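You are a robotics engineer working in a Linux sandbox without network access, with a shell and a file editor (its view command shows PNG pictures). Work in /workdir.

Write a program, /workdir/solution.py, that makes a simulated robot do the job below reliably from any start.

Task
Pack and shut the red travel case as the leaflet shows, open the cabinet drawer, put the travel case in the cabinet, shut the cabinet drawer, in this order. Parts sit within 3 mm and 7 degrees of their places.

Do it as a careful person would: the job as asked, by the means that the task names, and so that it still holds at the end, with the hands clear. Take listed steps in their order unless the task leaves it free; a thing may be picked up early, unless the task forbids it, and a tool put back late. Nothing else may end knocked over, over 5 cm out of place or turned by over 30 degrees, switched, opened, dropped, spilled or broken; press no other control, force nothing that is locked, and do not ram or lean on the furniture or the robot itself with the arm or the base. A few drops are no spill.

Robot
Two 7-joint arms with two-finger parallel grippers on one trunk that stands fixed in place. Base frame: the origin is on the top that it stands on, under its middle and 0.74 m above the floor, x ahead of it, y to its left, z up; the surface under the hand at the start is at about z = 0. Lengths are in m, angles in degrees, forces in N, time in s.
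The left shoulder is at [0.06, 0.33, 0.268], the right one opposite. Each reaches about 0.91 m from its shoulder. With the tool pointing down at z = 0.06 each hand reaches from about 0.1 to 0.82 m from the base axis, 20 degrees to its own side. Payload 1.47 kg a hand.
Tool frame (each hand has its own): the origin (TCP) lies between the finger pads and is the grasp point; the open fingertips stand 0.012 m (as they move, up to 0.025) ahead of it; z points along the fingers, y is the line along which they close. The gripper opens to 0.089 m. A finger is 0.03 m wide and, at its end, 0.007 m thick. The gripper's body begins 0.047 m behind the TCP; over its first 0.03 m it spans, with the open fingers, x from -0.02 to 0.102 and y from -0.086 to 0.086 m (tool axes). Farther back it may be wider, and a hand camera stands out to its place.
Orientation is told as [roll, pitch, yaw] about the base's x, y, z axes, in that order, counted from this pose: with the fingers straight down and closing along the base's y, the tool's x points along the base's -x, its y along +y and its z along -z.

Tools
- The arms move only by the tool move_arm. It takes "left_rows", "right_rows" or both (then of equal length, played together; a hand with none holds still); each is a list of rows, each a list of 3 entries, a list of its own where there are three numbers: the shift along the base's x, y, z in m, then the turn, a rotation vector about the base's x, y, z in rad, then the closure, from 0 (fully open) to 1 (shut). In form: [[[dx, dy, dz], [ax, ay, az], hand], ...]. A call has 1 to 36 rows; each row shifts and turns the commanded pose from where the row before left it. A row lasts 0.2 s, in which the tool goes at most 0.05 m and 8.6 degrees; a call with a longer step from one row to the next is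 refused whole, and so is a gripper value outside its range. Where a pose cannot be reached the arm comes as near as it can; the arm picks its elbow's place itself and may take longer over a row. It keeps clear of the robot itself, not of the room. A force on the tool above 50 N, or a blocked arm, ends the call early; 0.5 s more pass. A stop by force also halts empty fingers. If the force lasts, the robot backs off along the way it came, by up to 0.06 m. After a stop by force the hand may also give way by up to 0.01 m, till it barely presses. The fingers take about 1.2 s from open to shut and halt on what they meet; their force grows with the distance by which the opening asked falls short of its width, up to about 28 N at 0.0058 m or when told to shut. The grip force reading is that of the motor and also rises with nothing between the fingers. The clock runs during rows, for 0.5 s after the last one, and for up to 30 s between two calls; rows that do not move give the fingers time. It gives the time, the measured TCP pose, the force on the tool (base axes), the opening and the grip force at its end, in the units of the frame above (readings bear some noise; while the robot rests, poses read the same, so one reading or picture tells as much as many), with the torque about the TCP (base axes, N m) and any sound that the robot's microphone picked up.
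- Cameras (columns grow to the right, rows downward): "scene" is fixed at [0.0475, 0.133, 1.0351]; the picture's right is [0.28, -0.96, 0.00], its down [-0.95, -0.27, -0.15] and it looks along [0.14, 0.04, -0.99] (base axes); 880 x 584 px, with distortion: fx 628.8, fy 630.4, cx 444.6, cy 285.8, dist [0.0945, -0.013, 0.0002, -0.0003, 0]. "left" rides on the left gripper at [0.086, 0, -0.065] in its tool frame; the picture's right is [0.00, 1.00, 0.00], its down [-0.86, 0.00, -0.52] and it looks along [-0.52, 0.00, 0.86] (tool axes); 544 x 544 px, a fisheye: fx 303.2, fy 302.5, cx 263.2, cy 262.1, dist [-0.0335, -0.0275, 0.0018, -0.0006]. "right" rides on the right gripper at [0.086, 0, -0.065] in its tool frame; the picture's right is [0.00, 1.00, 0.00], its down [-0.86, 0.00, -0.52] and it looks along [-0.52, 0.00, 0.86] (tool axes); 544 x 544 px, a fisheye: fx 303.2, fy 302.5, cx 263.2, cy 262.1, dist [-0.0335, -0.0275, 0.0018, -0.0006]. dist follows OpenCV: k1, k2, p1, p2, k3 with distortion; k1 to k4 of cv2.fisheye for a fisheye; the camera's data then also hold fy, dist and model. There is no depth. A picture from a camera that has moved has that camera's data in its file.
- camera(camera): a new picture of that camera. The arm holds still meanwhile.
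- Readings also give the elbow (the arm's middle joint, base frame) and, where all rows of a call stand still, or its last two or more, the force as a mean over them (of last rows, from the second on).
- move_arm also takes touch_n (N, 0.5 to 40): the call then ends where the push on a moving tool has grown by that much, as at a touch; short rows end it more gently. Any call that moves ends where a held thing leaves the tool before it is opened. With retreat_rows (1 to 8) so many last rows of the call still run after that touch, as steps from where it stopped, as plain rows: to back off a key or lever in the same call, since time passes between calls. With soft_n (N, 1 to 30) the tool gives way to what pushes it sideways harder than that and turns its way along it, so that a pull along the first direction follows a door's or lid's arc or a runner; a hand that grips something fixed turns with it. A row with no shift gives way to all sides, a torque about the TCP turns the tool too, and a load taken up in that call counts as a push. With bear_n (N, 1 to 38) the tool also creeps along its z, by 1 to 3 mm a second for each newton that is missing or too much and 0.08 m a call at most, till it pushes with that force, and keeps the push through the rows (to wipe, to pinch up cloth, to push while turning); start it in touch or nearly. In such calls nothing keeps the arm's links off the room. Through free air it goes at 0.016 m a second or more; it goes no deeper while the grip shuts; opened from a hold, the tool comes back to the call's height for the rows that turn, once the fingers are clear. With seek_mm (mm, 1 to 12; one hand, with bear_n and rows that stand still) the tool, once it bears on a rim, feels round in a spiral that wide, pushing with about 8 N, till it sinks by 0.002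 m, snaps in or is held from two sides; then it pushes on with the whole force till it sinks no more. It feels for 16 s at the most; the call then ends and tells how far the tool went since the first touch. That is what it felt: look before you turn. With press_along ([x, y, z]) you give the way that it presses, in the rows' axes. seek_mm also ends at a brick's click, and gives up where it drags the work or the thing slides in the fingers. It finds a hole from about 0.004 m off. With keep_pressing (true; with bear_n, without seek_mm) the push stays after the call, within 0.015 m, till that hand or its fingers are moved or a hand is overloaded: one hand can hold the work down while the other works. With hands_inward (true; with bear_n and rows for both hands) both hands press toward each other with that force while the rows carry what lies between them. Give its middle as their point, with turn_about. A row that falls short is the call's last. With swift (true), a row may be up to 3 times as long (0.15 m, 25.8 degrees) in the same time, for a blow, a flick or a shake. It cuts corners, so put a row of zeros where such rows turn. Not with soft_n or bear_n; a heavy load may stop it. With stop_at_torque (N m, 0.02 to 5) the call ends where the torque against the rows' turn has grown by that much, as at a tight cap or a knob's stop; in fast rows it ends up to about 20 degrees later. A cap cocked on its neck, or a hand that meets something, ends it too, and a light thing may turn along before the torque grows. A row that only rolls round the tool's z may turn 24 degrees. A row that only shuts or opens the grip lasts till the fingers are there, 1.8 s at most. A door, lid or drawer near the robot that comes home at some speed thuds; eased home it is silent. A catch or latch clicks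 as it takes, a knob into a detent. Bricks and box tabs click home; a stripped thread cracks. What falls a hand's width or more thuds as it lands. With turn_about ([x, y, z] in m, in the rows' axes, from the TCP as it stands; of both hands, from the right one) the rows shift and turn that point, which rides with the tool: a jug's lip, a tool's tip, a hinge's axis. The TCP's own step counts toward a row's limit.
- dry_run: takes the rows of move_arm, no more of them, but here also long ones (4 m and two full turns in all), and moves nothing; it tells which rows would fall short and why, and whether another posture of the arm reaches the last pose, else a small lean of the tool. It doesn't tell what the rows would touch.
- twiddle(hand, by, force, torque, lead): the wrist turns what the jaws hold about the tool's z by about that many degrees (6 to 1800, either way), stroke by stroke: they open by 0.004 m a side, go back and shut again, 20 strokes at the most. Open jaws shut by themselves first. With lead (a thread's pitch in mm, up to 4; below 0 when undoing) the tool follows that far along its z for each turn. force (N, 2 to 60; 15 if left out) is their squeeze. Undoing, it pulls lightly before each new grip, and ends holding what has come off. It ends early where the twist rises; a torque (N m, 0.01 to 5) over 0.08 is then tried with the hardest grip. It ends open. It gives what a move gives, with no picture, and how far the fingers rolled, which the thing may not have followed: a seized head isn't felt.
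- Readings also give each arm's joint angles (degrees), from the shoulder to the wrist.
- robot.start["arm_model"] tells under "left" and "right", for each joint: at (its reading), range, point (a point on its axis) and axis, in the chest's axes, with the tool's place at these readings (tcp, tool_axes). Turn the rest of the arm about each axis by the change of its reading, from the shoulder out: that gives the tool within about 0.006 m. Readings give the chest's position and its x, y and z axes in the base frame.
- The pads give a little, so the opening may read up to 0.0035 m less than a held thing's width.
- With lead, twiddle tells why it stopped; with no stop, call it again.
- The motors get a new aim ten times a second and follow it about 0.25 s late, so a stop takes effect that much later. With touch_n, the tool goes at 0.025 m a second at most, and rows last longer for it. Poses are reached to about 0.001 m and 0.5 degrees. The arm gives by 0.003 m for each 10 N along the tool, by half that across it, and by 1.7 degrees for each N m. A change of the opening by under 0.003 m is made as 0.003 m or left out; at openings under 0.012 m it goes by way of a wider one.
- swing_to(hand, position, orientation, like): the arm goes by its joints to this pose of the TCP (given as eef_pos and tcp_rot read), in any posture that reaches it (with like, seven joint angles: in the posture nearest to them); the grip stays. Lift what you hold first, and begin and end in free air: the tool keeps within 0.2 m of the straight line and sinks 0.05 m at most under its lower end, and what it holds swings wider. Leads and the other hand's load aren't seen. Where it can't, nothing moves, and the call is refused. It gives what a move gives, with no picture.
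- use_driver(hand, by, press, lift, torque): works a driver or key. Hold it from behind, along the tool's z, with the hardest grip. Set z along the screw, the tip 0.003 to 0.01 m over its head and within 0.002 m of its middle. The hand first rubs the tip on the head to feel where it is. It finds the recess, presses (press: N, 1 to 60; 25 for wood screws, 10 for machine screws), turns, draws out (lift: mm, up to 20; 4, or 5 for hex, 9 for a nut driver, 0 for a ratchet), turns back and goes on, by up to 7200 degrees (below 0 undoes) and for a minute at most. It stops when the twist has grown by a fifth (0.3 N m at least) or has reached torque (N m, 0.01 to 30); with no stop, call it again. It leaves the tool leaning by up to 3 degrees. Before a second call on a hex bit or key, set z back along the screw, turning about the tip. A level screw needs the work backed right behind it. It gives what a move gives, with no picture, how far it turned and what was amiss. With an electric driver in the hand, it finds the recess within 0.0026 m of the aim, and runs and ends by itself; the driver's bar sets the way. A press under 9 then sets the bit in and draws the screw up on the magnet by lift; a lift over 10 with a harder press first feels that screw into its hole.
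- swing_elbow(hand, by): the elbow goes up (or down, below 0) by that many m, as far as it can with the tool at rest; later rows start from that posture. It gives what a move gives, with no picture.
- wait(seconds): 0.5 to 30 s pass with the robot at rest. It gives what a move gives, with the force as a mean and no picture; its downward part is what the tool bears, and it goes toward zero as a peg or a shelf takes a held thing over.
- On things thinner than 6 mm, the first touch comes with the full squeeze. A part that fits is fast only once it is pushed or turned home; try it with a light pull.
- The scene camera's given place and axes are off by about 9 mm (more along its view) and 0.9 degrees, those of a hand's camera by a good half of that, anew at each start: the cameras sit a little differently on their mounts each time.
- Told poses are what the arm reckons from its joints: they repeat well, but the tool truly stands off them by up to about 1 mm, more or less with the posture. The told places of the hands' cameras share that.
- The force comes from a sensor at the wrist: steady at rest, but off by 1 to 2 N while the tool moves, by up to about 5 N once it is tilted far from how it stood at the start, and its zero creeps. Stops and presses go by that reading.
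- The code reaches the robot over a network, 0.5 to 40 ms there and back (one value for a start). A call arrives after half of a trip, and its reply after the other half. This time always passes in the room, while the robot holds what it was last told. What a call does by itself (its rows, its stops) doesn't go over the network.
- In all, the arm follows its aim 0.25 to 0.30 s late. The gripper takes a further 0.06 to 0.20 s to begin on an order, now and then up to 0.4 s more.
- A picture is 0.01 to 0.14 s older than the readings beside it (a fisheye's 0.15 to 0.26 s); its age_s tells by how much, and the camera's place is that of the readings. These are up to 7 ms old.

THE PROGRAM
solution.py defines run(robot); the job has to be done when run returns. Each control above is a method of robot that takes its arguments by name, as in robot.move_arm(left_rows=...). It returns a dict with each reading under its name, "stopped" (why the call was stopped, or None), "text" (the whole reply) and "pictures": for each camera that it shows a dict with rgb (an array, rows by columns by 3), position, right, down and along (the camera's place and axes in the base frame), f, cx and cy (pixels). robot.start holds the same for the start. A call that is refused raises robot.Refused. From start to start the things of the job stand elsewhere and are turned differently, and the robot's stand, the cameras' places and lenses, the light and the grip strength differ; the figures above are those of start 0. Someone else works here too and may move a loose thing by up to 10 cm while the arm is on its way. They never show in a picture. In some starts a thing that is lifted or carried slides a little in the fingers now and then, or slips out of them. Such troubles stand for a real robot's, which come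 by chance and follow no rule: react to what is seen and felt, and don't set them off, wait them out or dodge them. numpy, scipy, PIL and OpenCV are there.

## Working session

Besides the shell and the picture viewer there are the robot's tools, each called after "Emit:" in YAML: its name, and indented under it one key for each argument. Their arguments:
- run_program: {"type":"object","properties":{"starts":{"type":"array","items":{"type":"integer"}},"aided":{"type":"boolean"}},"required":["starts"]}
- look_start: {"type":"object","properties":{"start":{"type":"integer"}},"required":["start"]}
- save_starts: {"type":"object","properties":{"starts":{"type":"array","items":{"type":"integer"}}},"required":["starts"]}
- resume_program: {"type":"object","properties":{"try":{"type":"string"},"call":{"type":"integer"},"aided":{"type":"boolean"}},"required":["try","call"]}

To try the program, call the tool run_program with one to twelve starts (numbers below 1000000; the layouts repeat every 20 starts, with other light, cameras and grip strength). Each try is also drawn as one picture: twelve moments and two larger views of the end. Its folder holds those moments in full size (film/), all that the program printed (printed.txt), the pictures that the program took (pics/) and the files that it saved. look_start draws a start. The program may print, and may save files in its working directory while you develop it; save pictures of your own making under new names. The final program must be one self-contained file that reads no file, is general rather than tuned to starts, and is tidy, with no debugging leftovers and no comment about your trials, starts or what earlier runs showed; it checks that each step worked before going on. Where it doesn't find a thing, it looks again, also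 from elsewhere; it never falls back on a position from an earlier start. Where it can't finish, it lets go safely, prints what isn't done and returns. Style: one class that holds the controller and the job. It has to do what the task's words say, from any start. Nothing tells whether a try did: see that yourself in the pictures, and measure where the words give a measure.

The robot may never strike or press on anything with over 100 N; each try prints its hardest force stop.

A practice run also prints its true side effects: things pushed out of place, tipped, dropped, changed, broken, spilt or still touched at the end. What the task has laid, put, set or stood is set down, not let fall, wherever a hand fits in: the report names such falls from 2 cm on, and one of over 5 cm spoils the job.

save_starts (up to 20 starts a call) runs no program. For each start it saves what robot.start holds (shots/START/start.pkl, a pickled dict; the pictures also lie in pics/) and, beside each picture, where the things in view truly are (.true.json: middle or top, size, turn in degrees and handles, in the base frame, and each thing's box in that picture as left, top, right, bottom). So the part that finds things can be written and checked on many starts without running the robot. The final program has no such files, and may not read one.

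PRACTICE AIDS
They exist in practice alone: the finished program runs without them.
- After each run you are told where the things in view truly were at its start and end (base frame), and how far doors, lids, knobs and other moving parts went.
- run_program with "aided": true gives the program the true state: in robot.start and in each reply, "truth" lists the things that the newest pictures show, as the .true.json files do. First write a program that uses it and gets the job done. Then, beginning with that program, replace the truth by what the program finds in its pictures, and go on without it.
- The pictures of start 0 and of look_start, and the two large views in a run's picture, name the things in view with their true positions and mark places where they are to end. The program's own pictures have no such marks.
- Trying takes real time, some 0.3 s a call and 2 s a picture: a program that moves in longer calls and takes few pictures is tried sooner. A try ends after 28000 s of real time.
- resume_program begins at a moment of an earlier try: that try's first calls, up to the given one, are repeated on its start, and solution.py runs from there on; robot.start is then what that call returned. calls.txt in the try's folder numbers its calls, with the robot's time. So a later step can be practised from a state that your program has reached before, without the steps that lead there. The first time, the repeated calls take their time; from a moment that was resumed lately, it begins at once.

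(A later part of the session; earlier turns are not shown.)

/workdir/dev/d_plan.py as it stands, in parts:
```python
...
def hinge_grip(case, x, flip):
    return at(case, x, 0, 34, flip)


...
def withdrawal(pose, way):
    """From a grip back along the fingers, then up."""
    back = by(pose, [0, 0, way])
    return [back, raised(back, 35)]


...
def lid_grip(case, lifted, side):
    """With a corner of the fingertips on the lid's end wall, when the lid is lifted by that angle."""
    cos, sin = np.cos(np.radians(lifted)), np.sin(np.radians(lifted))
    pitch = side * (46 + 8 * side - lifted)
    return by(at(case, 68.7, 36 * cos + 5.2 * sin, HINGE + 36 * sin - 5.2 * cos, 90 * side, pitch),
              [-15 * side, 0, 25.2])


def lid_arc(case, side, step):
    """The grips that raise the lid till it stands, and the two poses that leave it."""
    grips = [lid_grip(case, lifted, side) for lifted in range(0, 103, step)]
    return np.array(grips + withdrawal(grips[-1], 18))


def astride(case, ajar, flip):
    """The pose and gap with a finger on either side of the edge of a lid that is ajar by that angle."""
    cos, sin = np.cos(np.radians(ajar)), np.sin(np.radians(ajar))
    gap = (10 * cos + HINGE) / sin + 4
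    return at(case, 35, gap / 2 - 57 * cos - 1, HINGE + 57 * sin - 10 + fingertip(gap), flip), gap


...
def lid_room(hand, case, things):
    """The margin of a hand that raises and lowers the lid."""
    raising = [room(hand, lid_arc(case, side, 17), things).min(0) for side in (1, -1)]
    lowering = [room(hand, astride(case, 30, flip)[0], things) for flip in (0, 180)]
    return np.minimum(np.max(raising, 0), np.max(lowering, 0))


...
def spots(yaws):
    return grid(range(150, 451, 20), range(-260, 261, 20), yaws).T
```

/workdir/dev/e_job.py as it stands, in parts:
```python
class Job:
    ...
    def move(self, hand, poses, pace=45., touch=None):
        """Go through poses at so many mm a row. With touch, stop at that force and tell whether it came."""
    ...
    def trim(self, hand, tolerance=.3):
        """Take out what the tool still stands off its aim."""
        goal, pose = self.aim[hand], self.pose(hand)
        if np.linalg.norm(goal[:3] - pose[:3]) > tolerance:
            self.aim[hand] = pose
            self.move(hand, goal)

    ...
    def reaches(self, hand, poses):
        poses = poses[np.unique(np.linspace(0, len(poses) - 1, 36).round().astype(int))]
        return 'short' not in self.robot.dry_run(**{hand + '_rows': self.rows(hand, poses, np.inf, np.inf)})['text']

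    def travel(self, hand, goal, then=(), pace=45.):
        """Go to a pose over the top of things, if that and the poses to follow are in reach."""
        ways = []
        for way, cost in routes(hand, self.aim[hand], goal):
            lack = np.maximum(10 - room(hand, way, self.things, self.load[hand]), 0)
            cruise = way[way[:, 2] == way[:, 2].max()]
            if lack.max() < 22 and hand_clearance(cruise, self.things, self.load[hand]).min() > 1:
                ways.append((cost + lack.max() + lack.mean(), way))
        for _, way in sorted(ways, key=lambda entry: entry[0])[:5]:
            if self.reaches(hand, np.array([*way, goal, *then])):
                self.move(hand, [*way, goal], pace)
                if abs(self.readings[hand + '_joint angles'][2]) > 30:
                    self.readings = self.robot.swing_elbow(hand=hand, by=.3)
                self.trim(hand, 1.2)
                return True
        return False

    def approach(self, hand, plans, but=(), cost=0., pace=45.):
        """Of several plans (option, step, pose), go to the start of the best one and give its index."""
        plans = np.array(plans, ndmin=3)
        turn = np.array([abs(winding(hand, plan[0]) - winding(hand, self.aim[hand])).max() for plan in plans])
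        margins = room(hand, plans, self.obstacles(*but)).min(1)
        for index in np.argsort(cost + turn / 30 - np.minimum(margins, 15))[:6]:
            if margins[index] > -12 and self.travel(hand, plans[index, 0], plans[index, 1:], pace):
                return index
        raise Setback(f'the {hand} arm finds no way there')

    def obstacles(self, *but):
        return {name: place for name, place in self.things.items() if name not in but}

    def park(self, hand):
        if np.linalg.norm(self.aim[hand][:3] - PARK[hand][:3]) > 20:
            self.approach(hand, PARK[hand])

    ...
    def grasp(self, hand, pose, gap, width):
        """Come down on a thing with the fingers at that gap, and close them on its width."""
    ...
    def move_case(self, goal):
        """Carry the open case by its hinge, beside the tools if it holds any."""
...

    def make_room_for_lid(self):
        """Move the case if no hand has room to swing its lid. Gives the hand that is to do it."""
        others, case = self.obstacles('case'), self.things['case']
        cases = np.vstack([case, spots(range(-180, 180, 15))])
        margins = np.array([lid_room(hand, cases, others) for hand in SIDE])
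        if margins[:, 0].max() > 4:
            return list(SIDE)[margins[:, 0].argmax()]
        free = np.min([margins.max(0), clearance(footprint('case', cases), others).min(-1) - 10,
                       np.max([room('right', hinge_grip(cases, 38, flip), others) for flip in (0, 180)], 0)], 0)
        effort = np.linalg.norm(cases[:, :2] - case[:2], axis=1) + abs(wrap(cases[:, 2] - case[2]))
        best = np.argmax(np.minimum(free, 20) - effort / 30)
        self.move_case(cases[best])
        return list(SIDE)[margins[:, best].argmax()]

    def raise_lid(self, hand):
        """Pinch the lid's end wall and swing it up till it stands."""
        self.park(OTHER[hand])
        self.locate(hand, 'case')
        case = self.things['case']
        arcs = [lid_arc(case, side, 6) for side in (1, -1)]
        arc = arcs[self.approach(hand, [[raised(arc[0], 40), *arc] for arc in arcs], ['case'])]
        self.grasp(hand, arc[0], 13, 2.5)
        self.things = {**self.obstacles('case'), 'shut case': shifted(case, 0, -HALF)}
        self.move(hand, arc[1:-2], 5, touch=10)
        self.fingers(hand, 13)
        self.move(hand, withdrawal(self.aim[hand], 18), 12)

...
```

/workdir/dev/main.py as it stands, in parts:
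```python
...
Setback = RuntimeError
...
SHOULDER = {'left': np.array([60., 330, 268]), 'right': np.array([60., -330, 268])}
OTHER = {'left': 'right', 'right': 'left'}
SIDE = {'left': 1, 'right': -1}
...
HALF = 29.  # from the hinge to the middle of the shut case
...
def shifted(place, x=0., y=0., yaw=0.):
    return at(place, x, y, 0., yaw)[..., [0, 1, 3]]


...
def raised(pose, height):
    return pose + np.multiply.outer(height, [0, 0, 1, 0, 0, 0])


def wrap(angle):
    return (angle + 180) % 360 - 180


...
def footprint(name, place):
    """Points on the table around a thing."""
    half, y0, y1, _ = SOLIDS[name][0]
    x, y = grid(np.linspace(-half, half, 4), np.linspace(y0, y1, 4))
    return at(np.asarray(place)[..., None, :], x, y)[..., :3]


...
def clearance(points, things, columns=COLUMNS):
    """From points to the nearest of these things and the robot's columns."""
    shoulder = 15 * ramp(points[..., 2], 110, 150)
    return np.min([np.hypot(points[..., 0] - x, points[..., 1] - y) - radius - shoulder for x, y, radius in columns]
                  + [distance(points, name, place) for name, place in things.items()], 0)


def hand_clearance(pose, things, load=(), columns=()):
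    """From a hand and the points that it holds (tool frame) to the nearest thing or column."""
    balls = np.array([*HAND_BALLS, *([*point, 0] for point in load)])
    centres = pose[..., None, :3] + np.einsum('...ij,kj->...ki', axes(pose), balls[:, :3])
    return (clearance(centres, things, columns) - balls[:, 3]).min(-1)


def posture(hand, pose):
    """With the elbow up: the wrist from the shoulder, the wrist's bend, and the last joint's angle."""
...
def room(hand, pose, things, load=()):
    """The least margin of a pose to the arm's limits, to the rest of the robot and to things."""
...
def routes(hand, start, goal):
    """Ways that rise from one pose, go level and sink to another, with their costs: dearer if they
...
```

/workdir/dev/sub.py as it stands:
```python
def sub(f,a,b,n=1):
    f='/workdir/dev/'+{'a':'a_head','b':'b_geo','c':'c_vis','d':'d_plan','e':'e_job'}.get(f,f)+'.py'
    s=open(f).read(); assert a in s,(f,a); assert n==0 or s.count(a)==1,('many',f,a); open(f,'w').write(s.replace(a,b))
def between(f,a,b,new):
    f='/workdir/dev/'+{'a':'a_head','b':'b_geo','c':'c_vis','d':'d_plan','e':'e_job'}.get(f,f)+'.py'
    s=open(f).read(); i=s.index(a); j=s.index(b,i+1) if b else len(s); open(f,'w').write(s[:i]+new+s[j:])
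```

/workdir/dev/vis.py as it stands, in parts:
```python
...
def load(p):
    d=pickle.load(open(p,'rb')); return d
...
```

```bash
cd /workdir && cat dev/shim.py dev/mk.sh dev/rs.py dev/lg.sh dev/pk.sh dev/sh.py dev/sub.py; ls runs | tail -20
```

```text
import pickle, time as _time, traceback
np.set_printoptions(precision=1, suppress=True, linewidth=200)
_match, _solve, _fit = match, solve, fit
def match(views, name, centre, reach, spread, base=0.):
    r = _match(views, name, centre, reach, spread, base)
    print('    match', name, r[0], 'd', np.r_[local(np.asarray(centre), r[0]), r[0][2] - centre[2]], '%.2f' % r[1])
    if 'n' in views[-1]:
        with open('marks.txt', 'a') as f: f.write(repr((views[-1]['n'], name, r[0].tolist(), float(base), float(r[1]), views[-1]['mount'].tolist())) + '\n')
    return r
def solve(views, *a):
    r = _solve(views, *a)
    if len(views) > 1: print('    solve', r[0], r[1].round(2).tolist(), '%.2f' % r[2])
    return r
def fit(view, name, place, freedom=0):
    r = _fit(view, name, place, freedom)
    print('    fit', name, r and (r[0], len(r[1][0])))
    return r
class Counting:
    def __init__(s, r): s.r = r; s.n = 0; s.start = r.start; s.Refused = r.Refused
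    def __getattr__(s, k):
        def f(**a):
            s.n += 1; r = getattr(s.r, k)(**a)
            if k == 'swing_elbow': print('    elbow', a, np.int32(r[a['hand'] + '_joint angles']), r[a['hand'] + '_elbow'], r['stopped'] or '')
            return r
        return f
RESUME = None
class Dbg(Job):
    n = first = 0
    def truth(self, reply):
        t = reply.get('truth')
        if t:
            for x in (t['things'] if isinstance(t, dict) else t): self.T[x['name']] = x
    def picture(self, hand):
        self.readings = self.robot.wait(seconds=.6)
        reply = self.robot.camera(camera=hand); self.truth(reply)
        p = reply['pictures'][hand]; Dbg.n += 1
        v = make_view(p, self.pose(hand), self.gap(hand), self.mount[hand]); v['n'] = Dbg.n
        pickle.dump(({k: x for k, x in p.items() if k != 'rgb'}, cv2.imencode('.jpg', p['rgb'], [1, 97, cv2.IMWRITE_JPEG_SAMPLING_FACTOR, cv2.IMWRITE_JPEG_SAMPLING_FACTOR_444])[1], self.pose(hand), self.gap(hand), self.mount[hand], dict(self.things), dict(self.T)), open('v%03d.pkl' % Dbg.n, 'wb'))
        print('  pic', Dbg.n, hand, self.pose(hand), 'j', np.int32(self.readings[hand + '_joint angles']), 't=%.0f' % self.readings['time'])
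        return v
    def move(self, hand, poses, pace=45., touch=None):
        r = super().move(hand, poses, pace, touch)
        snd = [l for l in self.readings['text'].split('\n') if 'sound' in l or 'thud' in l or 'click' in l]
        if touch or snd:
            c = self.things.get('case', self.things.get('shut case')); p = self.pose(hand)
            print('    touch', hand, r, p, 'off', p[:3] - np.atleast_2d(poses)[-1][:3], 'F', np.array(self.readings[hand + '_ft_force']), 'gap %.1f' % self.gap(hand), snd or '', str(self.readings['stopped'])[:60] if r and VERB else '')
        return r
    def lie_of(self, view, tool):
        T = {k: v for k, v in self.T.items()}
        t = [v for k, v in T.items() if k.endswith(tool.name)]; c = T.get('travel case')
        if t and c:
            g = lambda v: np.r_[1000 * np.array(v['centre'][:2]), v['yaw']]
            try: h = shifted(g(c), 0, 29.3); print('    true lie', np.r_[local(h, g(t[0])), wrap(g(t[0])[2] - h[2])])
            except Exception as e: print('    ', t, e)
        return super().lie_of(view, tool)
    def reaches(self, hand, poses):
        r = super().reaches(hand, poses)
        if not r: print('    dry run fails', hand, poses[0], poses[-1])
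        return r
    def fingers(self, hand, gap):
        was = self.opening[hand]; r = super().fingers(hand, gap)
        if gap == 0 and was != 0: print('    closed', hand, self.pose(hand), 'gap %.1f' % r, 'grip', self.readings[hand + '_grasp_force'], 'F', np.array(self.readings[hand + '_ft_force']))
        return r
    def run(self):
        self.T = {}; self.robot = Counting(self.robot)
        if RESUME:
            self.robot.n, self.first, state = RESUME; self.__dict__.update(pickle.loads(state))
        for name in SHOW:
            def wrapped(*a, _f=getattr(self, name), _n=name):
                r = _f(*a); print('  ' + _n, getattr(a[-1], 'name', '') if a else '', r); return r
            setattr(self, name, wrapped)
        super().run()
    def steps(self):
        def wrap_step(index, name, step):
            def f():
                state = {k: v for k, v in self.__dict__.items() if k not in ['robot', 'readings', 'T', 'first'] + SHOW}
                with open('states.txt', 'a') as o: o.write(repr((self.robot.n, index, pickle.dumps(state))) + '\n')
                print('==', index, name, 'call', self.robot.n, 't=%.0f' % self.readings['time'], 'real %.0f' % (_time.time() - T0)); step()
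                if name.startswith('feel'): print('  level', self.level)
            return name, f
        return [wrap_step(i, *s) for i, s in enumerate(super().steps())][self.first:STOP]
SHOW = ['drag', 'plan_table', 'tip_in_hand', 'lie_of', 'sight_case', 'make_room_for_lid', 'press_lid', 'stroke']
def run(robot):
    global T0; T0 = _time.time()
    import sys, io
    log = open('log.txt', 'w'); out = sys.stdout
    class Tee:
        line = ''
        def write(s, t):
            log.write(t); log.flush(); s.line += t
            if s.line.endswith('\n'):
                if not s.line.startswith((' ', '==')): out.write(s.line)
                s.line = ''
        def flush(s): pass
    sys.stdout = Tee()
    try: Dbg(robot).run()
    finally: sys.stdout = out
#!/bin/sh
# mk.sh final | mk.sh [STOP] [extra.py]
cd /workdir; cat dev/a_head.py dev/b_geo.py dev/c_vis.py dev/d_plan.py dev/e_job.py > dev/main.py
if [ "$1" = final ]; then cp dev/main.py solution.py; else (cat dev/main.py dev/shim.py; echo "STOP = ${1:-99}; VERB = True"; [ -n "$2" ] && cat $2) > solution.py; fi
python -c "import ast;ast.parse(open('solution.py').read())"
# rs.py RUN STEP [STOP] [nth]: build solution.py to resume RUN at the start of STEP; prints try name and call
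import sys,glob,os
a=sys.argv[1].split('_'); run=glob.glob('/workdir/runs/%03d_start%s'%(int(a[0]),a[1] if len(a)>1 else '*'))[0]
st=[eval(l) for l in open(run+'/states.txt')]; st=[s for s in st if s[1]==int(sys.argv[2])][int(sys.argv[4]) if len(sys.argv)>4 else 0]
open('/tmp/res.py','w').write('RESUME = %r\n'%(st,)+(open('/workdir/dev/extra.py').read() if os.path.exists('/workdir/dev/extra.py') else ''))
os.system('/workdir/dev/mk.sh %s /tmp/res.py'%(sys.argv[3] if len(sys.argv)>3 else 99)); print(os.path.basename(run),st[0])
#!/bin/sh
# lg.sh RUN[_START] [pattern] [width]: compact log
case $1 in *_*) d=/workdir/runs/$(printf %03d ${1%_*})_start${1#*_};; *) d=$(ls -d /workdir/runs/$(printf %03d $1)_*);; esac
grep -E "${2:-.}" $d/log.txt | sed -e 's/stopped in row.*//' -e 's/  */ /g' -e 's/\[ /[/g' -e 's/ \]/]/g' -e 's/touch //' -e 's/ right/ R/; s/ left/ L/; s/False/-/; s/True/HIT/' | cut -c1-${3:-130}
#!/bin/sh
# pk.sh RUN_START: per tool, the lies seen (true lie in brackets)
/workdir/dev/lg.sh $1 '^==.*pack|true lie|lie_of' | awk '/^==/{printf "\n%s %s:",$5,$6} /true lie/{sub(/.*true lie /,""); t=$0} /lie_of/{sub(/.*\[/,"["); printf " %s", $0; if(t!=""&&T)printf "t%s",t; t=""} END{print ""}' T=$2 | cut -c1-${3:-200}
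# sh.py RUNDIR n n n ... [S=scale] [C=cols] [crop=x0,y0,x1,y1]: pictures of a run with their matches -> v/a.png
exec(open('/workdir/dev/t1.py').read())
import pickle,glob,os
def LV(run,n):
    p,jpg,pose,gap,mount,things,T=pickle.load(open('%s/v%03d.pkl'%(run,n),'rb')); p['rgb']=cv2.imdecode(jpg,1)
    v=make_view(p,pose,gap,mount); v['things']=things; v['T']=T; v['pose']=pose; v['gap']=gap; return v
def RUN(a): a=str(a).split('_'); return glob.glob('/workdir/runs/%03d_start%s'%(int(a[0]),a[1] if len(a)>1 else '*'))[0]
if __name__=='__main__':
    run=RUN(sys.argv[1]); o=dict(a.split('=') for a in sys.argv[2:] if '=' in a); S=float(o.get('S',.8))
    marks=[eval(l) for l in open(run+'/marks.txt')] if os.path.exists(run+'/marks.txt') and 'raw' not in o else []
    ns=[int(a) for a in sys.argv[2:] if '=' not in a]; ims=[]
    for n in ns:
        v=LV(run,n); im=cv2.resize(v['rgb'],None,fx=S,fy=S,interpolation=cv2.INTER_CUBIC)
        for m in marks:
            if m[0]==n: draw(v,m[1],np.array(m[2]),m[3],im,S)
        if 'crop' in o: x0,y0,x1,y1=[int(S*int(k)) for k in o['crop'].split(',')]; im=im[y0:y1,x0:x1]
        ims.append(im)
    mont(ims,int(o.get('C',min(4,len(ims)))),'/workdir/v/a.png',labels=ns)
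def sub(f,a,b,n=1):
    f='/workdir/dev/'+{'a':'a_head','b':'b_geo','c':'c_vis','d':'d_plan','e':'e_job'}.get(f,f)+'.py'
    s=open(f).read(); assert a in s,(f,a); assert n==0 or s.count(a)==1,('many',f,a); open(f,'w').write(s.replace(a,b))
def between(f,a,b,new):
    f='/workdir/dev/'+{'a':'a_head','b':'b_geo','c':'c_vis','d':'d_plan','e':'e_job'}.get(f,f)+'.py'
    s=open(f).read(); i=s.index(a); j=s.index(b,i+1) if b else len(s); open(f,'w').write(s[:i]+new+s[j:])
025_start13
026_start13
027_start13
028_start13
029_start13
030_start13
031_start13
032_start13
033_start13
034_start13
035_start0
035_start1
035_start2
035_start3
036_start0
036_start1
036_start2
036_start3
037_start0
038_start0
```

```bash
cd /workdir && dev/lg.sh 38 . 170 | head -40; cat dev/t6.py dev/t1.py; ls dev/extra.py
```

```text
== 11 shut the case call 677 t=962 real 0
 pic 1 R [257.2 140.6 141.9 140.4 18.2 -0.1] j [97 19 -26 108 -9 60 117] t=965
 match case [317.1 90.6 -129.8] d [0. 1. 0.] 0.58
 fit case (array([316.9, 90.8, -129.7]), 128)
 sight_case case
 make_room_for_lid R
 pic 2 R [268.9 130.4 81.5 140.4 18.2 -0.1] j [97 25 -27 113 -7 51 116] t=972
 match case [316.1 91.4 -129.7] d [-0. -1. 0.] 0.60
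 fit case (array([316.5, 91.2, -129.8]), 123)
 dry run fails R [269.5 130.3 126.6 -219.8 18. 0.] [238.3 67. 102.8 -39.8 -48. 0.]
 dry run fails R [269.5 130.3 126.6 -219.8 18. 0.] [238.3 67. 102.8 -39.8 -48. 0.]
 dry run fails R [269.5 130.3 126.6 -219.8 18. 0.] [238.3 67. 102.8 -39.8 -48. 0.]
 dry run fails R [269.5 130.3 126.6 -219.8 18. 0.] [238.3 67. 102.8 -39.8 -48. 0.]
 dry run fails R [269.5 130.3 126.6 -219.8 18. 0.] [238.3 67. 102.8 -39.8 -48. 0.]
shut the case: the R arm finds no way there
== 11 shut the case call 693 t=976 real 14
 pic 3 R [258. 139.8 141.9 140.5 17.6 0.] j [98 19 -27 108 -8 60 116] t=978
 match case [316.5 91.2 -129.8] d [-0. 0. 0.] 0.57
 fit case (array([316.7, 90.9, -129.8]), 128)
 sight_case case
 make_room_for_lid R
 pic 4 R [270. 129.8 82.3 140.3 17.9 0.] j [95 24 -26 113 -7 51 116] t=984
 match case [317.4 91.7 -129.8] d [-1. 0. 0.] 0.61
 fit case (array([316.8, 91.4, -129.7]), 121)
 dry run fails R [269.2 130.2 126.6 140.4 18. 0.] [238.6 67.1 102.8 -39.7 -48. 0.]
 dry run fails R [269.2 130.2 126.6 140.4 18. 0.] [238.6 67.1 102.8 -39.7 -48. 0.]
 dry run fails R [269.2 130.2 126.6 140.4 18. 0.] [238.6 67.1 102.8 -39.7 -48. 0.]
 dry run fails R [269.2 130.2 126.6 140.4 18. 0.] [238.6 67.1 102.8 -39.7 -48. 0.]
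 dry run fails R [269.2 130.2 126.6 140.4 18. 0.] [238.6 67.1 102.8 -39.7 -48. 0.]
shut the case: the R arm finds no way there
== 11 shut the case call 707 t=987 real 26
 pic 5 R [257.8 140.3 141.9 140.3 17.9 0.] j [99 20 -28 108 -8 60 116] t=990
 match case [317.5 90.8 -129.7] d [-0. 1. 0.] 0.57
 fit case (array([316.6, 90.8, -129.7]), 128)
 sight_case case
 make_room_for_lid R
 pic 6 R [269.7 130.4 82.4 140.3 17.9 0.] j [96 24 -27 113 -7 51 115] t=997
 match case [316.6 90.8 -129.7] d [-0. 0. 0.] 0.61
 fit case (array([316.5, 91.2, -129.7]), 122)
 dry run fails R [269.2 130.2 126.6 140.3 18. 0.] [238.3 66.8 102.8 -39.7 -48. 0.]
exec(open('dev/t1.py').read())
for i in (range(20) if len(sys.argv)<2 else map(int,sys.argv[1:])):
    T=TT(i); T['drawer']=T['cabinet']; j=Job.__new__(Job); j.things=T
    t=time.time(); case,rest=j.plan_table(); T['case'],T['rest']=case,rest; cab=T['cabinet']
    o=j.obstacles('case'); lim=drawer_limit(cab)
    s='%2d case %s rest %s pack %d lid L%d R%d lim %d'%(i,np.int32(case).tolist(),np.int32(rest).tolist(),packing_room(case,o),lid_room('left',case,o),lid_room('right',case,o),lim)
    o=j.obstacles('case','drawer')
    for out,goal in ((0,lim),(lim,0)):
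        s+=' |'
        for _ in range(3):
            st=drawer_strokes(cab,out,goal,o)
            if not st: s+=' STUCK'; break
            h,p,g,w,out=st[0]; s+=' %s%s%d(%d,%d)'%(h[0],'k' if w>20 else 'p',out,p[0,4],p[0,5])
            if abs(out-goal)<1: break
    b=berth_in_drawer(cab,lim); o=j.obstacles('case','drawer','cabinet')
    print(s,'| put',[int(body_room(h,b,23.5,o)) for h in SIDE],'%.0fs'%(time.time()-t))
import sys,time; sys.path.insert(0,'dev')
exec(''.join(open('dev/%s.py'%n).read() for n in ('a_head','b_geo','c_vis','d_plan','e_job')))
from vis import load,mont
from lay import truth
np.set_printoptions(precision=2,suppress=True,linewidth=200)
def TT(i):
    T={k:np.r_[v[:2]*1000,v[2]] for k,v in truth(i).items() if k!='knob'}
    return {{'cab':'cabinet','leaf':'leaflet'}.get(k,k):v for k,v in T.items()}
def V(f,mount=np.zeros(6),h='right'):
    d=load('runs/%s.pkl'%f); s=d['state']
    return make_view(d['pic'],np.r_[1000*np.array(s[h+'_eef_pos']),s[h+'_tcp_rot'][::-1]],1000*s[h+'_finger_gap'],np.array(mount,float))
def draw(v,name,place,base=0,im=None,S=1):
    if im is None: im=cv2.resize(v['rgb']*(.6+.4*v['seen'][...,None]),None,fx=S,fy=S,interpolation=cv2.INTER_CUBIC).clip(0,255).astype(np.uint8)
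    for c,z,polys,w,rim in PATTERNS[name][1]:
        for p in polys:
            q=np.vstack([np.linspace(a,b,6) for a,b in zip(p,np.roll(p,-1,0))])
            cv2.polylines(im,[np.int32(16*((project(v,at(place,q[:,0],q[:,1],base+z)[:,:3])+.5)*S-.5))],True,(0,255,0),1,cv2.LINE_AA,4)
    return imls: cannot access 'dev/extra.py': No such file or directory
```

View /workdir/v/lay.png

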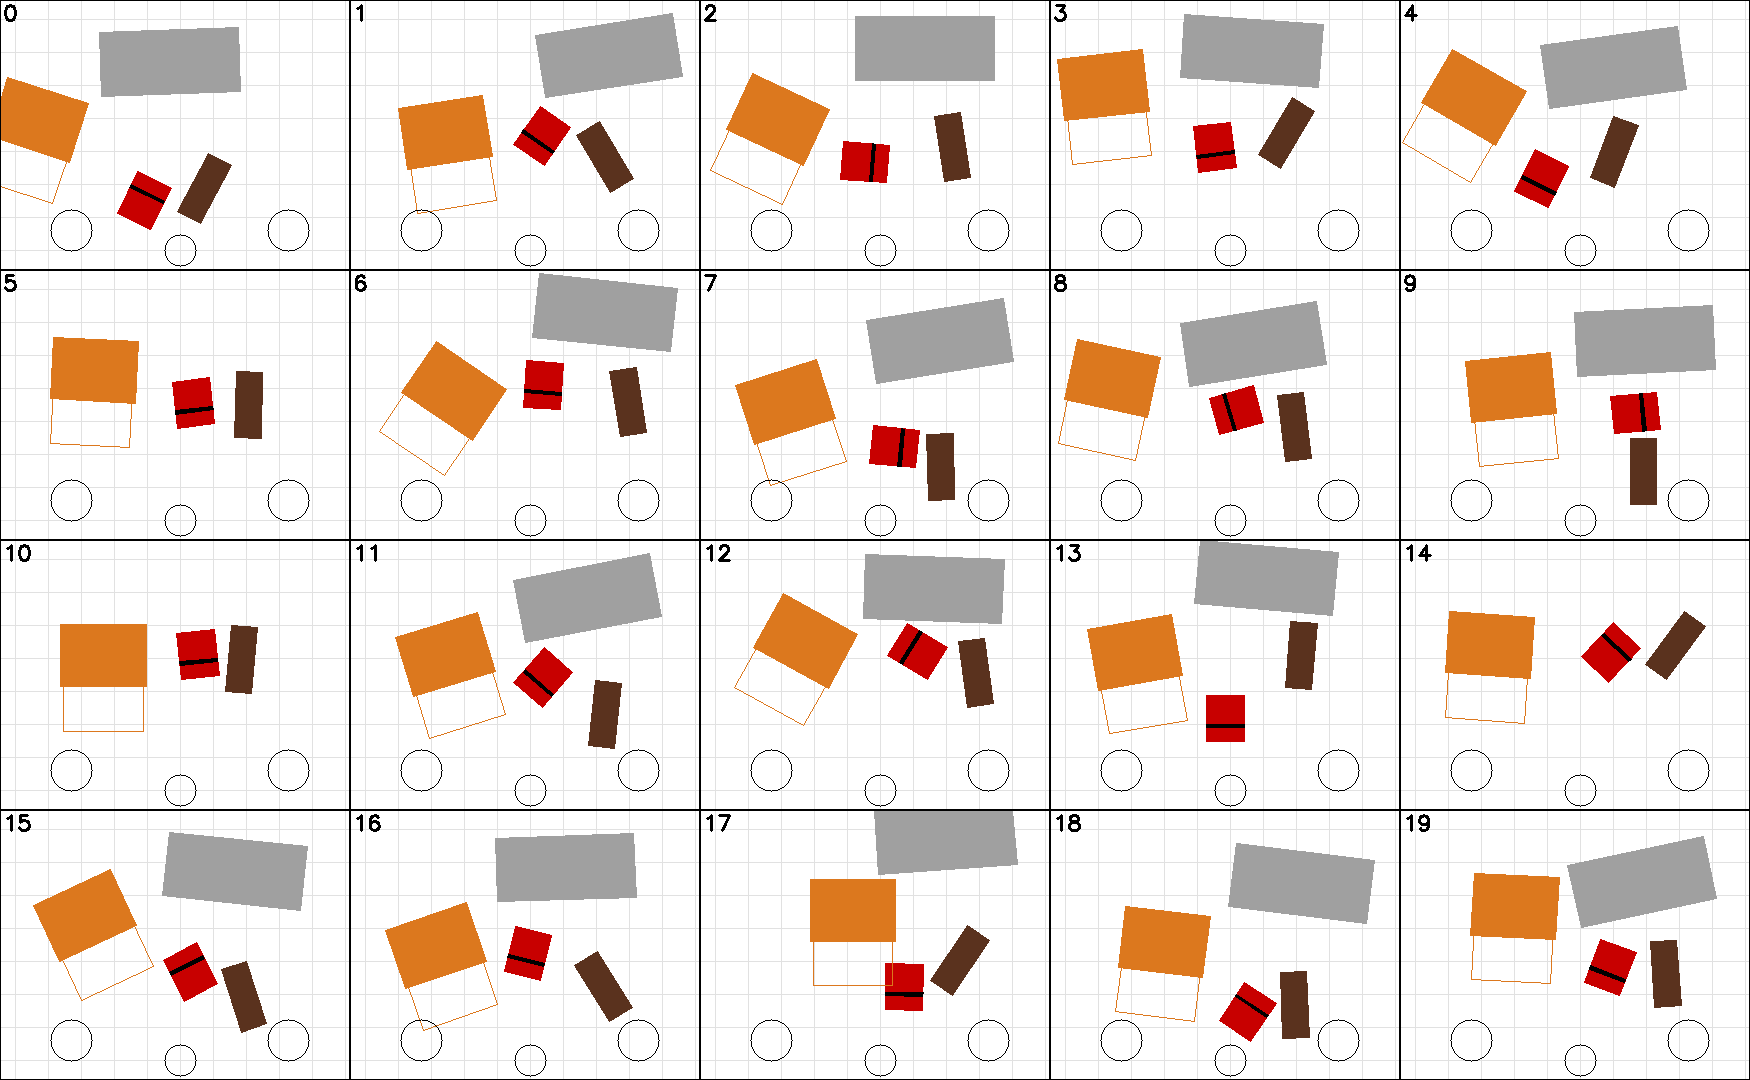

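```bash
cd /workdir && cat > /tmp/p.py <<'E'
exec(open('dev/sub.py').read())
sub('shim',"""            if k == 'swing_elbow':""","""            if k == 'dry_run' and 'short' in r['text']: print('    DRY', r['text'].replace('\\n', ' ')[:700])
            if k == 'swing_elbow':""")
E
python /tmp/p.py; python dev/rs.py 37 11 12; cat > /tmp/q.py <<'E'
exec(open('dev/t1.py').read())
case=np.array([316.5,91.2,-129.8])
for hand in SIDE:
  for side in (1,-1):
    arc=lid_arc(case,side,17); w,b,t=posture(hand,arc)
    print(hand,side); print(np.c_[arc,w+SHOULDER[hand],b,t,room(hand,arc,{})].round(0))
E
python /tmp/q.py
```

```text
037_start0 677
left 1
[[309.   8.  35. -40.  54.   0. 434. -85. 242. 104. 173.  -3.]
 [303.  13.  48. -40.  37.   0. 376. -36. 291.  83. 173.  -2.]
 [293.  21.  58. -40.  20.   0. 311.  21. 316.  63. 171.   1.]
 [283.  30.  64. -40.   3.   0. 246.  82. 315.  41. 167.   9.]
 [271.  40.  66. -40. -14.   0. 193. 145. 288.  19. 156.  17.]
 [259.  50.  63. -40. -31.   0. 174. 203. 252.   9. 124.  -2.]
 [249.  58.  56. -40. -48.   0. 163. 170. 272.  23.  24.  25.]
 [238.  67.  68. -40. -48.   0. 156. 186. 281.  20.  31.  20.]
 [238.  67. 103. -40. -48.   0. 160. 212. 301.  12.  54.   5.]]
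left -1
[[ 303.   13.   38. -220.  -38.    0.  380.  -39.  278.   83.   -7.  146.]
 [ 296.   19.   48. -220.  -21.    0.  317.   15.  305.   63.   -8.  106.]
 [ 288.   26.   56. -220.   -4.    0.  254.   74.  307.   42.  -12.   63.]
 [ 277.   34.   60. -220.   13.    0.  201.  136.  284.   19.  -23.   18.]
 [ 267.   43.   59. -220.   30.    0.  176.  194.  248.    9.  -49.   -1.]
 [ 257.   51.   55. -220.   47.    0.  175.  161.  274.   21. -155.   22.]
 [ 248.   59.   48. -220.   64.    0.  110.  188.  223.   53. -171.    1.]
 [ 236.   69.   55. -220.   64.    0.  100.  201.  231.   52. -169.   -8.]
 [ 236.   69.   90. -220.   64.    0.  106.  211.  263.   42. -160.  -12.]]
right 1
[[ 309.    8.   35.  -40.   54.    0.  407. -128.  232.   70. -147.   50.]
 [ 303.   13.   48.  -40.   37.    0.  349.  -96.  278.   55. -135.   74.]
 [ 293.   21.   58.  -40.   20.    0.  291.  -67.  301.   43. -115.   66.]
 [ 283.   30.   64.  -40.    3.    0.  247.  -39.  310.   39.  -87.   58.]
 [ 271.   40.   66.  -40.  -14.    0.  210.    4.  314.   46.  -61.   73.]
 [ 259.   50.   63.  -40.  -31.    0.  164.   60.  303.   60.  -44.   43.]
 [ 249.   58.   56.  -40.  -48.    0.  112.  116.  267.   76.  -34.   19.]
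 [ 238.   67.   68.  -40.  -48.    0.  102.  124.  279.   78.  -35.    8.]
 [ 238.   67.  103.  -40.  -48.    0.   99.  123.  313.   81.  -37.    8.]]
right -1
[[ 303.   13.   38. -220.  -38.    0.  353.  -96.  266.   55.   43.   90.]
 [ 296.   19.   48. -220.  -21.    0.  296.  -69.  291.   42.   63.   65.]
 [ 288.   26.   56. -220.   -4.    0.  253.  -44.  302.   38.   91.   56.]
 [ 277.   34.   60. -220.   13.    0.  218.   -4.  308.   44.  117.   69.]
 [ 267.   43.   59. -220.   30.    0.  174.   51.  300.   58.  135.   49.]
 [ 257.   51.   55. -220.   47.    0.  123.  106.  269.   74.  145.   31.]
 [ 248.   59.   48. -220.   64.    0.   76.  153.  215.   90.  150.  -12.]
 [ 236.   69.   55. -220.   64.    0.   63.  163.  223.   92.  150.  -23.]
 [ 236.   69.   90. -220.   64.    0.   61.  162.  256.   95.  148.  -23.]]
```

Emit:
resume_program:
  try: "037_start0"
  call: 677
  aided: true

```text
start 0: the program ran to its end; ended at 1014 s after 57 calls; force stops 0; side effects: none; picture: runs/039_start0/film.png
truly, at the start (base frame, m): travel case middle [0.162, 0.135, 0.007], turned 154.0 degrees; knurled cuticle pusher middle [0.143, -0.052, 0.02], turned -118.0 degrees; brass ear pick middle [0.228, -0.097, 0.02], turned -118.0 degrees; pocket nail file middle [0.172, -0.067, 0.02], turned -118.0 degrees; fingernail clipper middle [0.115, -0.037, 0.021], turned -118.0 degrees; slant tweezers middle [0.256, -0.112, 0.021], turned -118.0 degrees; toenail clipper middle [0.2, -0.082, 0.022], turned -118.0 degrees; cabinet drawer middle [0.366, 0.438, 0.034], slid to 0.0 (shut 0.0, open 0.135); manicure leaflet middle [0.57, 0.03, 0.133], turned -88.0 degrees; one drawer cabinet middle [0.394, 0.429, 0.046], turned -108.0 degrees;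 toenail clipper elastic middle [0.188, 0.139, 0.008], slid to -0.0 (shut 0.0, open 0.004); slant tweezers elastic middle [0.181, 0.124, 0.007], slid to -0.0 (shut 0.0, open 0.004); fingernail clipper elastic middle [0.174, 0.11, 0.007], slid to -0.0 (shut 0.0, open 0.004); pocket nail file elastic middle [0.163, 0.088, 0.009], slid to -0.0 (shut 0.0, open 0.004); brass ear pick elastic middle [0.156, 0.073, 0.009], slid to -0.0 (shut 0.0, open 0.004); knurled cuticle pusher elastic middle [0.149, 0.058, 0.009], slid to -0.0 (shut 0.0, open 0.004)
truly, at the end (base frame, m): travel case middle [0.294, 0.111, 0.007], turned -130.0 degrees; knurled cuticle pusher middle [0.365, 0.08, 0.009], turned -134.0 degrees; brass ear pick middle [0.35, 0.09, 0.009], turned -129.0 degrees; pocket nail file middle [0.341, 0.102, 0.009], turned -130.0 degrees; fingernail clipper middle [0.32, 0.117, 0.008], turned -130.0 degrees; slant tweezers middle [0.309, 0.129, 0.007], turned -130.0 degrees; toenail clipper middle [0.295, 0.14, 0.009], turned -130.0 degrees; cabinet drawer middle [0.366, 0.438, 0.034], slid to 0.0 (shut 0.0, open 0.135); toenail clipper elastic middle [0.296, 0.138, 0.008], slid to 0.0005 (shut 0.0, open 0.004); slant tweezers elastic middle [0.309, 0.128, 0.008], slid to 0.0005 (shut 0.0, open 0.004); fingernail clipper elastic middle [0.321, 0.118, 0.008], slid to 0.0003 (shut 0.0, open 0.004); pocket nail file elastic middle [0.34, 0.102, 0.009], slid to 0.0003 (shut 0.0, open 0.004); brass ear pick elastic middle [0.352, 0.091, 0.009], slid to 0.0003 (shut 0.0, open 0.004); travel case lid middle [0.338, 0.075, 0.004], turned to 180.0 degrees (shut 0.0, open 180.0); knurled cuticle pusher elastic middle [0.365, 0.081, 0.009], slid to 0.0003 (shut 0.0, open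 0.004); tool rest middle [0.244, -0.073, 0.009], turned -118.0 degrees
truly, parts that move: cabinet drawer slides from 0 (shut) to 135 (open) mm: 0 at the start, 0 to 0 on the way, 0 at the end; toenail clipper elastic slides from 0 (shut) to 4 (open) mm: -0 at the start, -0 to 0.5 on the way, 0.5 at the end; slant tweezers elastic slides from 0 (shut) to 4 (open) mm: -0 at the start, -0 to 0.5 on the way, 0.5 at the end; fingernail clipper elastic slides from 0 (shut) to 4 (open) mm: -0 at the start, -0 to 0.3 on the way, 0.3 at the end; pocket nail file elastic slides from 0 (shut) to 4 (open) mm: -0 at the start, -0 to 0.3 on the way, 0.3 at the end; brass ear pick elastic slides from 0 (shut) to 4 (open) mm: -0 at the start, -0 to 0.3 on the way, 0.3 at the end; knurled cuticle pusher elastic slides from 0 (shut) to 4 (open) mm: -0 at the start, -0 to 0.3 on the way, 0.3 at the end; travel case lid turns from 0 (shut) to 180 (open) degrees: 180 at the start, 180 to 180 on the way, 180 at the end
shut the case: the right arm finds no way there
shut the case: the right arm finds no way there
shut the case: the right arm finds no way there
shut the case: the right arm finds no way there
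Not done: shut the case
```

```bash
cd /workdir && dev/lg.sh 39 'DRY' 700 | head -3; grep -h DRY runs/0*/log.txt | wc -l; grep -c 'dry run fails' runs/0*/log.txt | grep -v ':0'
```

```text
 DRY R hand would fall short: row 35, 36 (row 35: the arm would meet the other arm; short by 0.005 m and 6.0 degrees; no clear posture reaches the last pose from here; it does with the tool turned by [10.0, 12.0, 0.0] degrees about the base axes)
 DRY R hand would fall short: row 35, 36 (row 35: the arm would meet the other arm; short by 0.005 m and 6.0 degrees; no clear posture reaches the last pose from here; it does with the tool turned by [10.0, 12.0, 0.0] degrees about the base axes)
 DRY R hand would fall short: row 35, 36 (row 35: the arm would meet the other arm; short by 0.004 m and 5.0 degrees; no clear posture reaches the last pose from here; it does with the tool turned by [10.0, 12.0, 0.0] degrees about the base axes)
20
runs/028_start13/log.txt:27
runs/031_start13/log.txt:16
runs/033_start13/log.txt:73
runs/034_start13/log.txt:20
runs/035_start3/log.txt:3
runs/036_start0/log.txt:5
runs/036_start3/log.txt:30
runs/037_start0/log.txt:25
runs/038_start0/log.txt:20
runs/039_start0/log.txt:20
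```

```bash
cd /workdir && cat > /tmp/p.py <<'E'
exec(open('dev/sub.py').read())
between('e','    def travel(self','    def approach(self','''    def route(self, hand, goal, then=()):
        """A way to a pose over the top of things, or None unless that and the poses to follow are in reach."""
        ways = []
        for way, cost in routes(hand, self.aim[hand], goal):
            lack = np.maximum(10 - room(hand, way, self.things, self.load[hand]), 0)
            cruise = way[way[:, 2] == way[:, 2].max()]
            if lack.max() < 22 and hand_clearance(cruise, self.things, self.load[hand]).min() > 1:
                ways.append((cost + lack.max() + lack.mean(), [*way, goal]))
        ways.sort(key=lambda entry: entry[0])
        return next((way for _, way in ways[:5] if self.reaches(hand, np.array([*way, *then]))), None)

    def travel(self, hand, goal, then=(), pace=45.):
        """Go to a pose if there is a route, and tell whether there was."""
        way = self.route(hand, goal, then)
        if way:
            self.move(hand, way, pace)
            if abs(self.readings[hand + '_joint angles'][2]) > 30:
                self.readings = self.robot.swing_elbow(hand=hand, by=.3)
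            self.trim(hand, 1.2)
        return bool(way)

''')
between('e','    def make_room_for_lid(self','    def raise_lid(self','''    def make_room_for_lid(self):
        """Move the case if no hand has room to swing its lid. Gives the hand that is to do it."""
        others, case = self.obstacles('case'), self.things['case']
        cases = np.vstack([case, spots(range(-180, 180, 15))])
        margins = np.array([lid_room(hand, cases, others) for hand in SIDE])
        free = np.minimum(clearance(footprint('case', cases), others).min(-1) - 10,
                          np.max([room('right', hinge_grip(cases, 38, flip), others) for flip in (0, 180)], 0))
        effort = np.linalg.norm(cases[:, :2] - case[:2], axis=1) + abs(wrap(cases[:, 2] - case[2]))
        worth = np.minimum(np.minimum(margins, free), 22) - effort / 30
        worth[:, 0] = margins[:, 0] + 18
        for side, index in zip(*np.unravel_index(np.argsort(-worth, None)[:8], worth.shape)):
            hand = list(SIDE)[side]
            self.park(OTHER[hand])
            if any(self.route(hand, arc[0], arc) for arc in lid_arcs(cases[index], 6)
                   if room(hand, arc, others).min() > 0):
                if index:
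                    self.park('left')
                    self.move_case(cases[index])
                return hand
        raise Setback('there is no room to swing the lid')

''')
sub('e','''        arcs = [lid_arc(case, side, 6) for side in (1, -1)]
        arc = arcs[self.approach(hand, [[raised(arc[0], 40), *arc] for arc in arcs], ['case'])]
        self.grasp(hand, arc[0], 13, 2.5)
        self.things = {**self.obstacles('case'), 'shut case': shifted(case, 0, -HALF)}
        self.move(hand, arc[1:-2], 5, touch=10)''','''        arcs = lid_arcs(case, 6)
        arc = arcs[self.approach(hand, arcs, ['case'])]
        self.grasp(hand, arc[1], 13, 2.5)
        self.things = {**self.obstacles('case'), 'shut case': shifted(case, 0, -HALF)}
        self.move(hand, arc[2:-2], 5, touch=10)''')
between('d','def lid_arc(','def astride(','''def lid_arcs(case, step):
    """For either way round of the hand: a pose over the lid, the grips that raise it, and two that leave it."""
    arcs = [[lid_grip(case, lifted, side) for lifted in range(0, 103, step)] for side in (1, -1)]
    return np.array([[raised(grips[0], 40), *grips, *withdrawal(grips[-1], 18)] for grips in arcs])


''')
sub('d','''    raising = [room(hand, lid_arc(case, side, 17), things).min(0) for side in (1, -1)]
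''','''    raising = room(hand, lid_arcs(case, 17), things).min(1)
''')
sub('shim','''            for x in (t['things'] if isinstance(t, dict) else t): self.T[x['name']] = x
''','''            moved = []
            for x in (t['things'] if isinstance(t, dict) else t):
                o = self.T.get(x['name']); self.T[x['name']] = x
                if o and 'centre' in x and 'elastic' not in x['name'] and 'lid' not in x['name']:
                    d = 1000 * (np.array(x['centre']) - o['centre']); a = wrap(x.get('yaw', 0) - o.get('yaw', 0))
                    if np.linalg.norm(d) > 3 or abs(a) > 3: moved.append('%s %s %d' % (x['name'].split()[-1][:4] + x['name'][0], np.int32(d.round()), a))
            if moved: print('    MOVED', '; '.join(moved))
''')
E
python /tmp/p.py; python dev/rs.py 37 11
```

```text
037_start0 677
```

Emit:
resume_program:
  try: "037_start0"
  call: 677
  aided: true

```text
start 0: the program ran to its end; ended at 1258 s after 174 calls; force stops 0; side effects: none; picture: runs/040_start0/film.png
truly, at the start (base frame, m): travel case middle [0.162, 0.135, 0.007], turned 154.0 degrees; knurled cuticle pusher middle [0.143, -0.052, 0.02], turned -118.0 degrees; brass ear pick middle [0.228, -0.097, 0.02], turned -118.0 degrees; pocket nail file middle [0.172, -0.067, 0.02], turned -118.0 degrees; fingernail clipper middle [0.115, -0.037, 0.021], turned -118.0 degrees; slant tweezers middle [0.256, -0.112, 0.021], turned -118.0 degrees; toenail clipper middle [0.2, -0.082, 0.022], turned -118.0 degrees; cabinet drawer middle [0.366, 0.438, 0.034], slid to 0.0 (shut 0.0, open 0.135); manicure leaflet middle [0.57, 0.03, 0.133], turned -88.0 degrees; one drawer cabinet middle [0.394, 0.429, 0.046], turned -108.0 degrees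; toenail clipper elastic middle [0.188, 0.139, 0.008], slid to -0.0 (shut 0.0, open 0.004); slant tweezers elastic middle [0.181, 0.124, 0.007], slid to -0.0 (shut 0.0, open 0.004); fingernail clipper elastic middle [0.174, 0.11, 0.007], slid to -0.0 (shut 0.0, open 0.004); pocket nail file elastic middle [0.163, 0.088, 0.009], slid to -0.0 (shut 0.0, open 0.004); brass ear pick elastic middle [0.156, 0.073, 0.009], slid to -0.0 (shut 0.0, open 0.004); knurled cuticle pusher elastic middle [0.149, 0.058, 0.009], slid to -0.0 (shut 0.0, open 0.004)
truly, at the end (base frame, m): cabinet drawer middle [0.366, 0.438, 0.034], slid to 0.0 (shut 0.0, open 0.135); one drawer cabinet middle [0.393, 0.429, 0.046], turned -108.0 degrees
truly, parts that move: cabinet drawer slides from 0 (shut) to 135 (open) mm: 0 at the start, 0 to 135 on the way, 0 at the end; toenail clipper elastic slides from 0 (shut) to 4 (open) mm: -0 at the start, -0 to 0.5 on the way, 0.5 at the end; slant tweezers elastic slides from 0 (shut) to 4 (open) mm: -0 at the start, -0 to 0.5 on the way, 0.5 at the end; fingernail clipper elastic slides from 0 (shut) to 4 (open) mm: -0 at the start, -0 to 0.4 on the way, 0.3 at the end; pocket nail file elastic slides from 0 (shut) to 4 (open) mm: -0 at the start, -0 to 0.3 on the way, 0.3 at the end; brass ear pick elastic slides from 0 (shut) to 4 (open) mm: -0 at the start, -0 to 0.3 on the way, 0.3 at the end; knurled cuticle pusher elastic slides from 0 (shut) to 4 (open) mm: -0 at the start, -0 to 0.3 on the way, 0.3 at the end; travel case lid turns from 0 (shut) to 180 (open) degrees: 180 at the start, -0 to 181 on the way, -0 at the end
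Done.
```

```bash
cd /workdir && dev/lg.sh 40 '^==|DRY|MOVED|make_room|press_lid|stroke|sound|thud|sight_case|closed|^[a-z]' 200; dev/mk.sh
```

```text
== 11 shut the case call 677 t=962 real 0
 sight_case case
 DRY R hand would fall short: row 35, 36 (row 35: the arm would meet the other arm; short by 0.005 m and 5.0 degrees; no clear posture reaches the last pose from here; it does with the tool turned by 
 DRY R hand would fall short: row 35, 36 (row 35: the arm would meet the other arm; short by 0.005 m and 5.0 degrees; no clear posture reaches the last pose from here; it does with the tool turned by 
 DRY R hand would fall short: row 35, 36 (row 35: the arm would meet the other arm; short by 0.004 m and 5.0 degrees; no clear posture reaches the last pose from here; it does with the tool turned by 
 DRY R hand would fall short: row 35, 36 (row 35: the arm would meet the other arm; short by 0.005 m and 5.0 degrees; no clear posture reaches the last pose from here; it does with the tool turned by 
 DRY R hand would fall short: row 35, 36 (row 35: the arm would meet the other arm; short by 0.005 m and 5.0 degrees; no clear posture reaches the last pose from here; it does with the tool turned by 
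 closed R [292.3 61.6 34.4 -129.6 0.1 0.] gap 6.9 grip 27.8 F [-0.5 -0.3 0.3]
 MOVED caset [65 18 0] -65; pushk [-5 -29 0] -65; pickb [14 -21 0] -66; filep [29 -20 0] -65; clipf [55 -9 0] -65; twees [72 -6 0] -65; clipt [90 -1 0] -65
 make_room_for_lid L
 closed L [273.2 72.9 35.7 -104.6 54. 0.1] gap 2.4 grip 24.8 F [-0.3 0. 0.1]
 MOVED caset [1 -3 0] 1; pushk [25 87 9] 10; pickb [15 52 9] 1; filep [8 24 9] 2
 sight_case shut case
 closed L [295.4 131.2 141.4 165.2 17.9 -0.1] gap 0.0 grip 21.5 F [-0.6 -0.9 -0.4]
 press_lid HIT
== 12 clear the drawer's way call 758 t=1095 real 72
== 13 open the drawer call 762 t=1102 real 76
 closed L [277.3 471.9 54.9 -17.4 -25. -20.5] gap 22.8 grip 27.9 F [-2.4 -2.8 1.7]
 stroke L
 MOVED drawc [-129 41 0] 0
== 14 put the case in the drawer call 780 t=1134 real 90
 closed L [361.6 126.1 29.6 166.2 0.1 0.1] gap 56.1 grip 27.5 F [-0.5 -0.6 -0.3]
 MOVED caset [-123 353 23] 87; pushk [-159 366 23] 86; pickb [-137 376 23] 87; filep [-121 390 23] 86; clipf [-119 388 23] 86; twees [-140 380 23] 87; clipt [-159 368 23] 87
== 15 shut the drawer call 805 t=1176 real 115
 closed L [148.2 512.9 54.6 -17.7 -25.1 -20.1] gap 22.8 grip 27.2 F [-0.2 0.2 0.1]
 stroke L
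 MOVED caset [128 -41 0] 0; pushk [129 -41 0] 0; pickb [129 -40 0] 0; filep [129 -41 0] 0; clipf [129 -41 0] 0; twees [129 -41 0] 0; clipt [129 -41 0] 0; drawc [129 -41 0] 0
== 16 tidy up call 824 t=1209 real 131
 closed R [336.7 -122.4 32.2 152. 0. -0.2] gap 39.9 grip 28.5 F [0.2 -1.9 2.3]
 MOVED restt [-60 -1 0] -1
```

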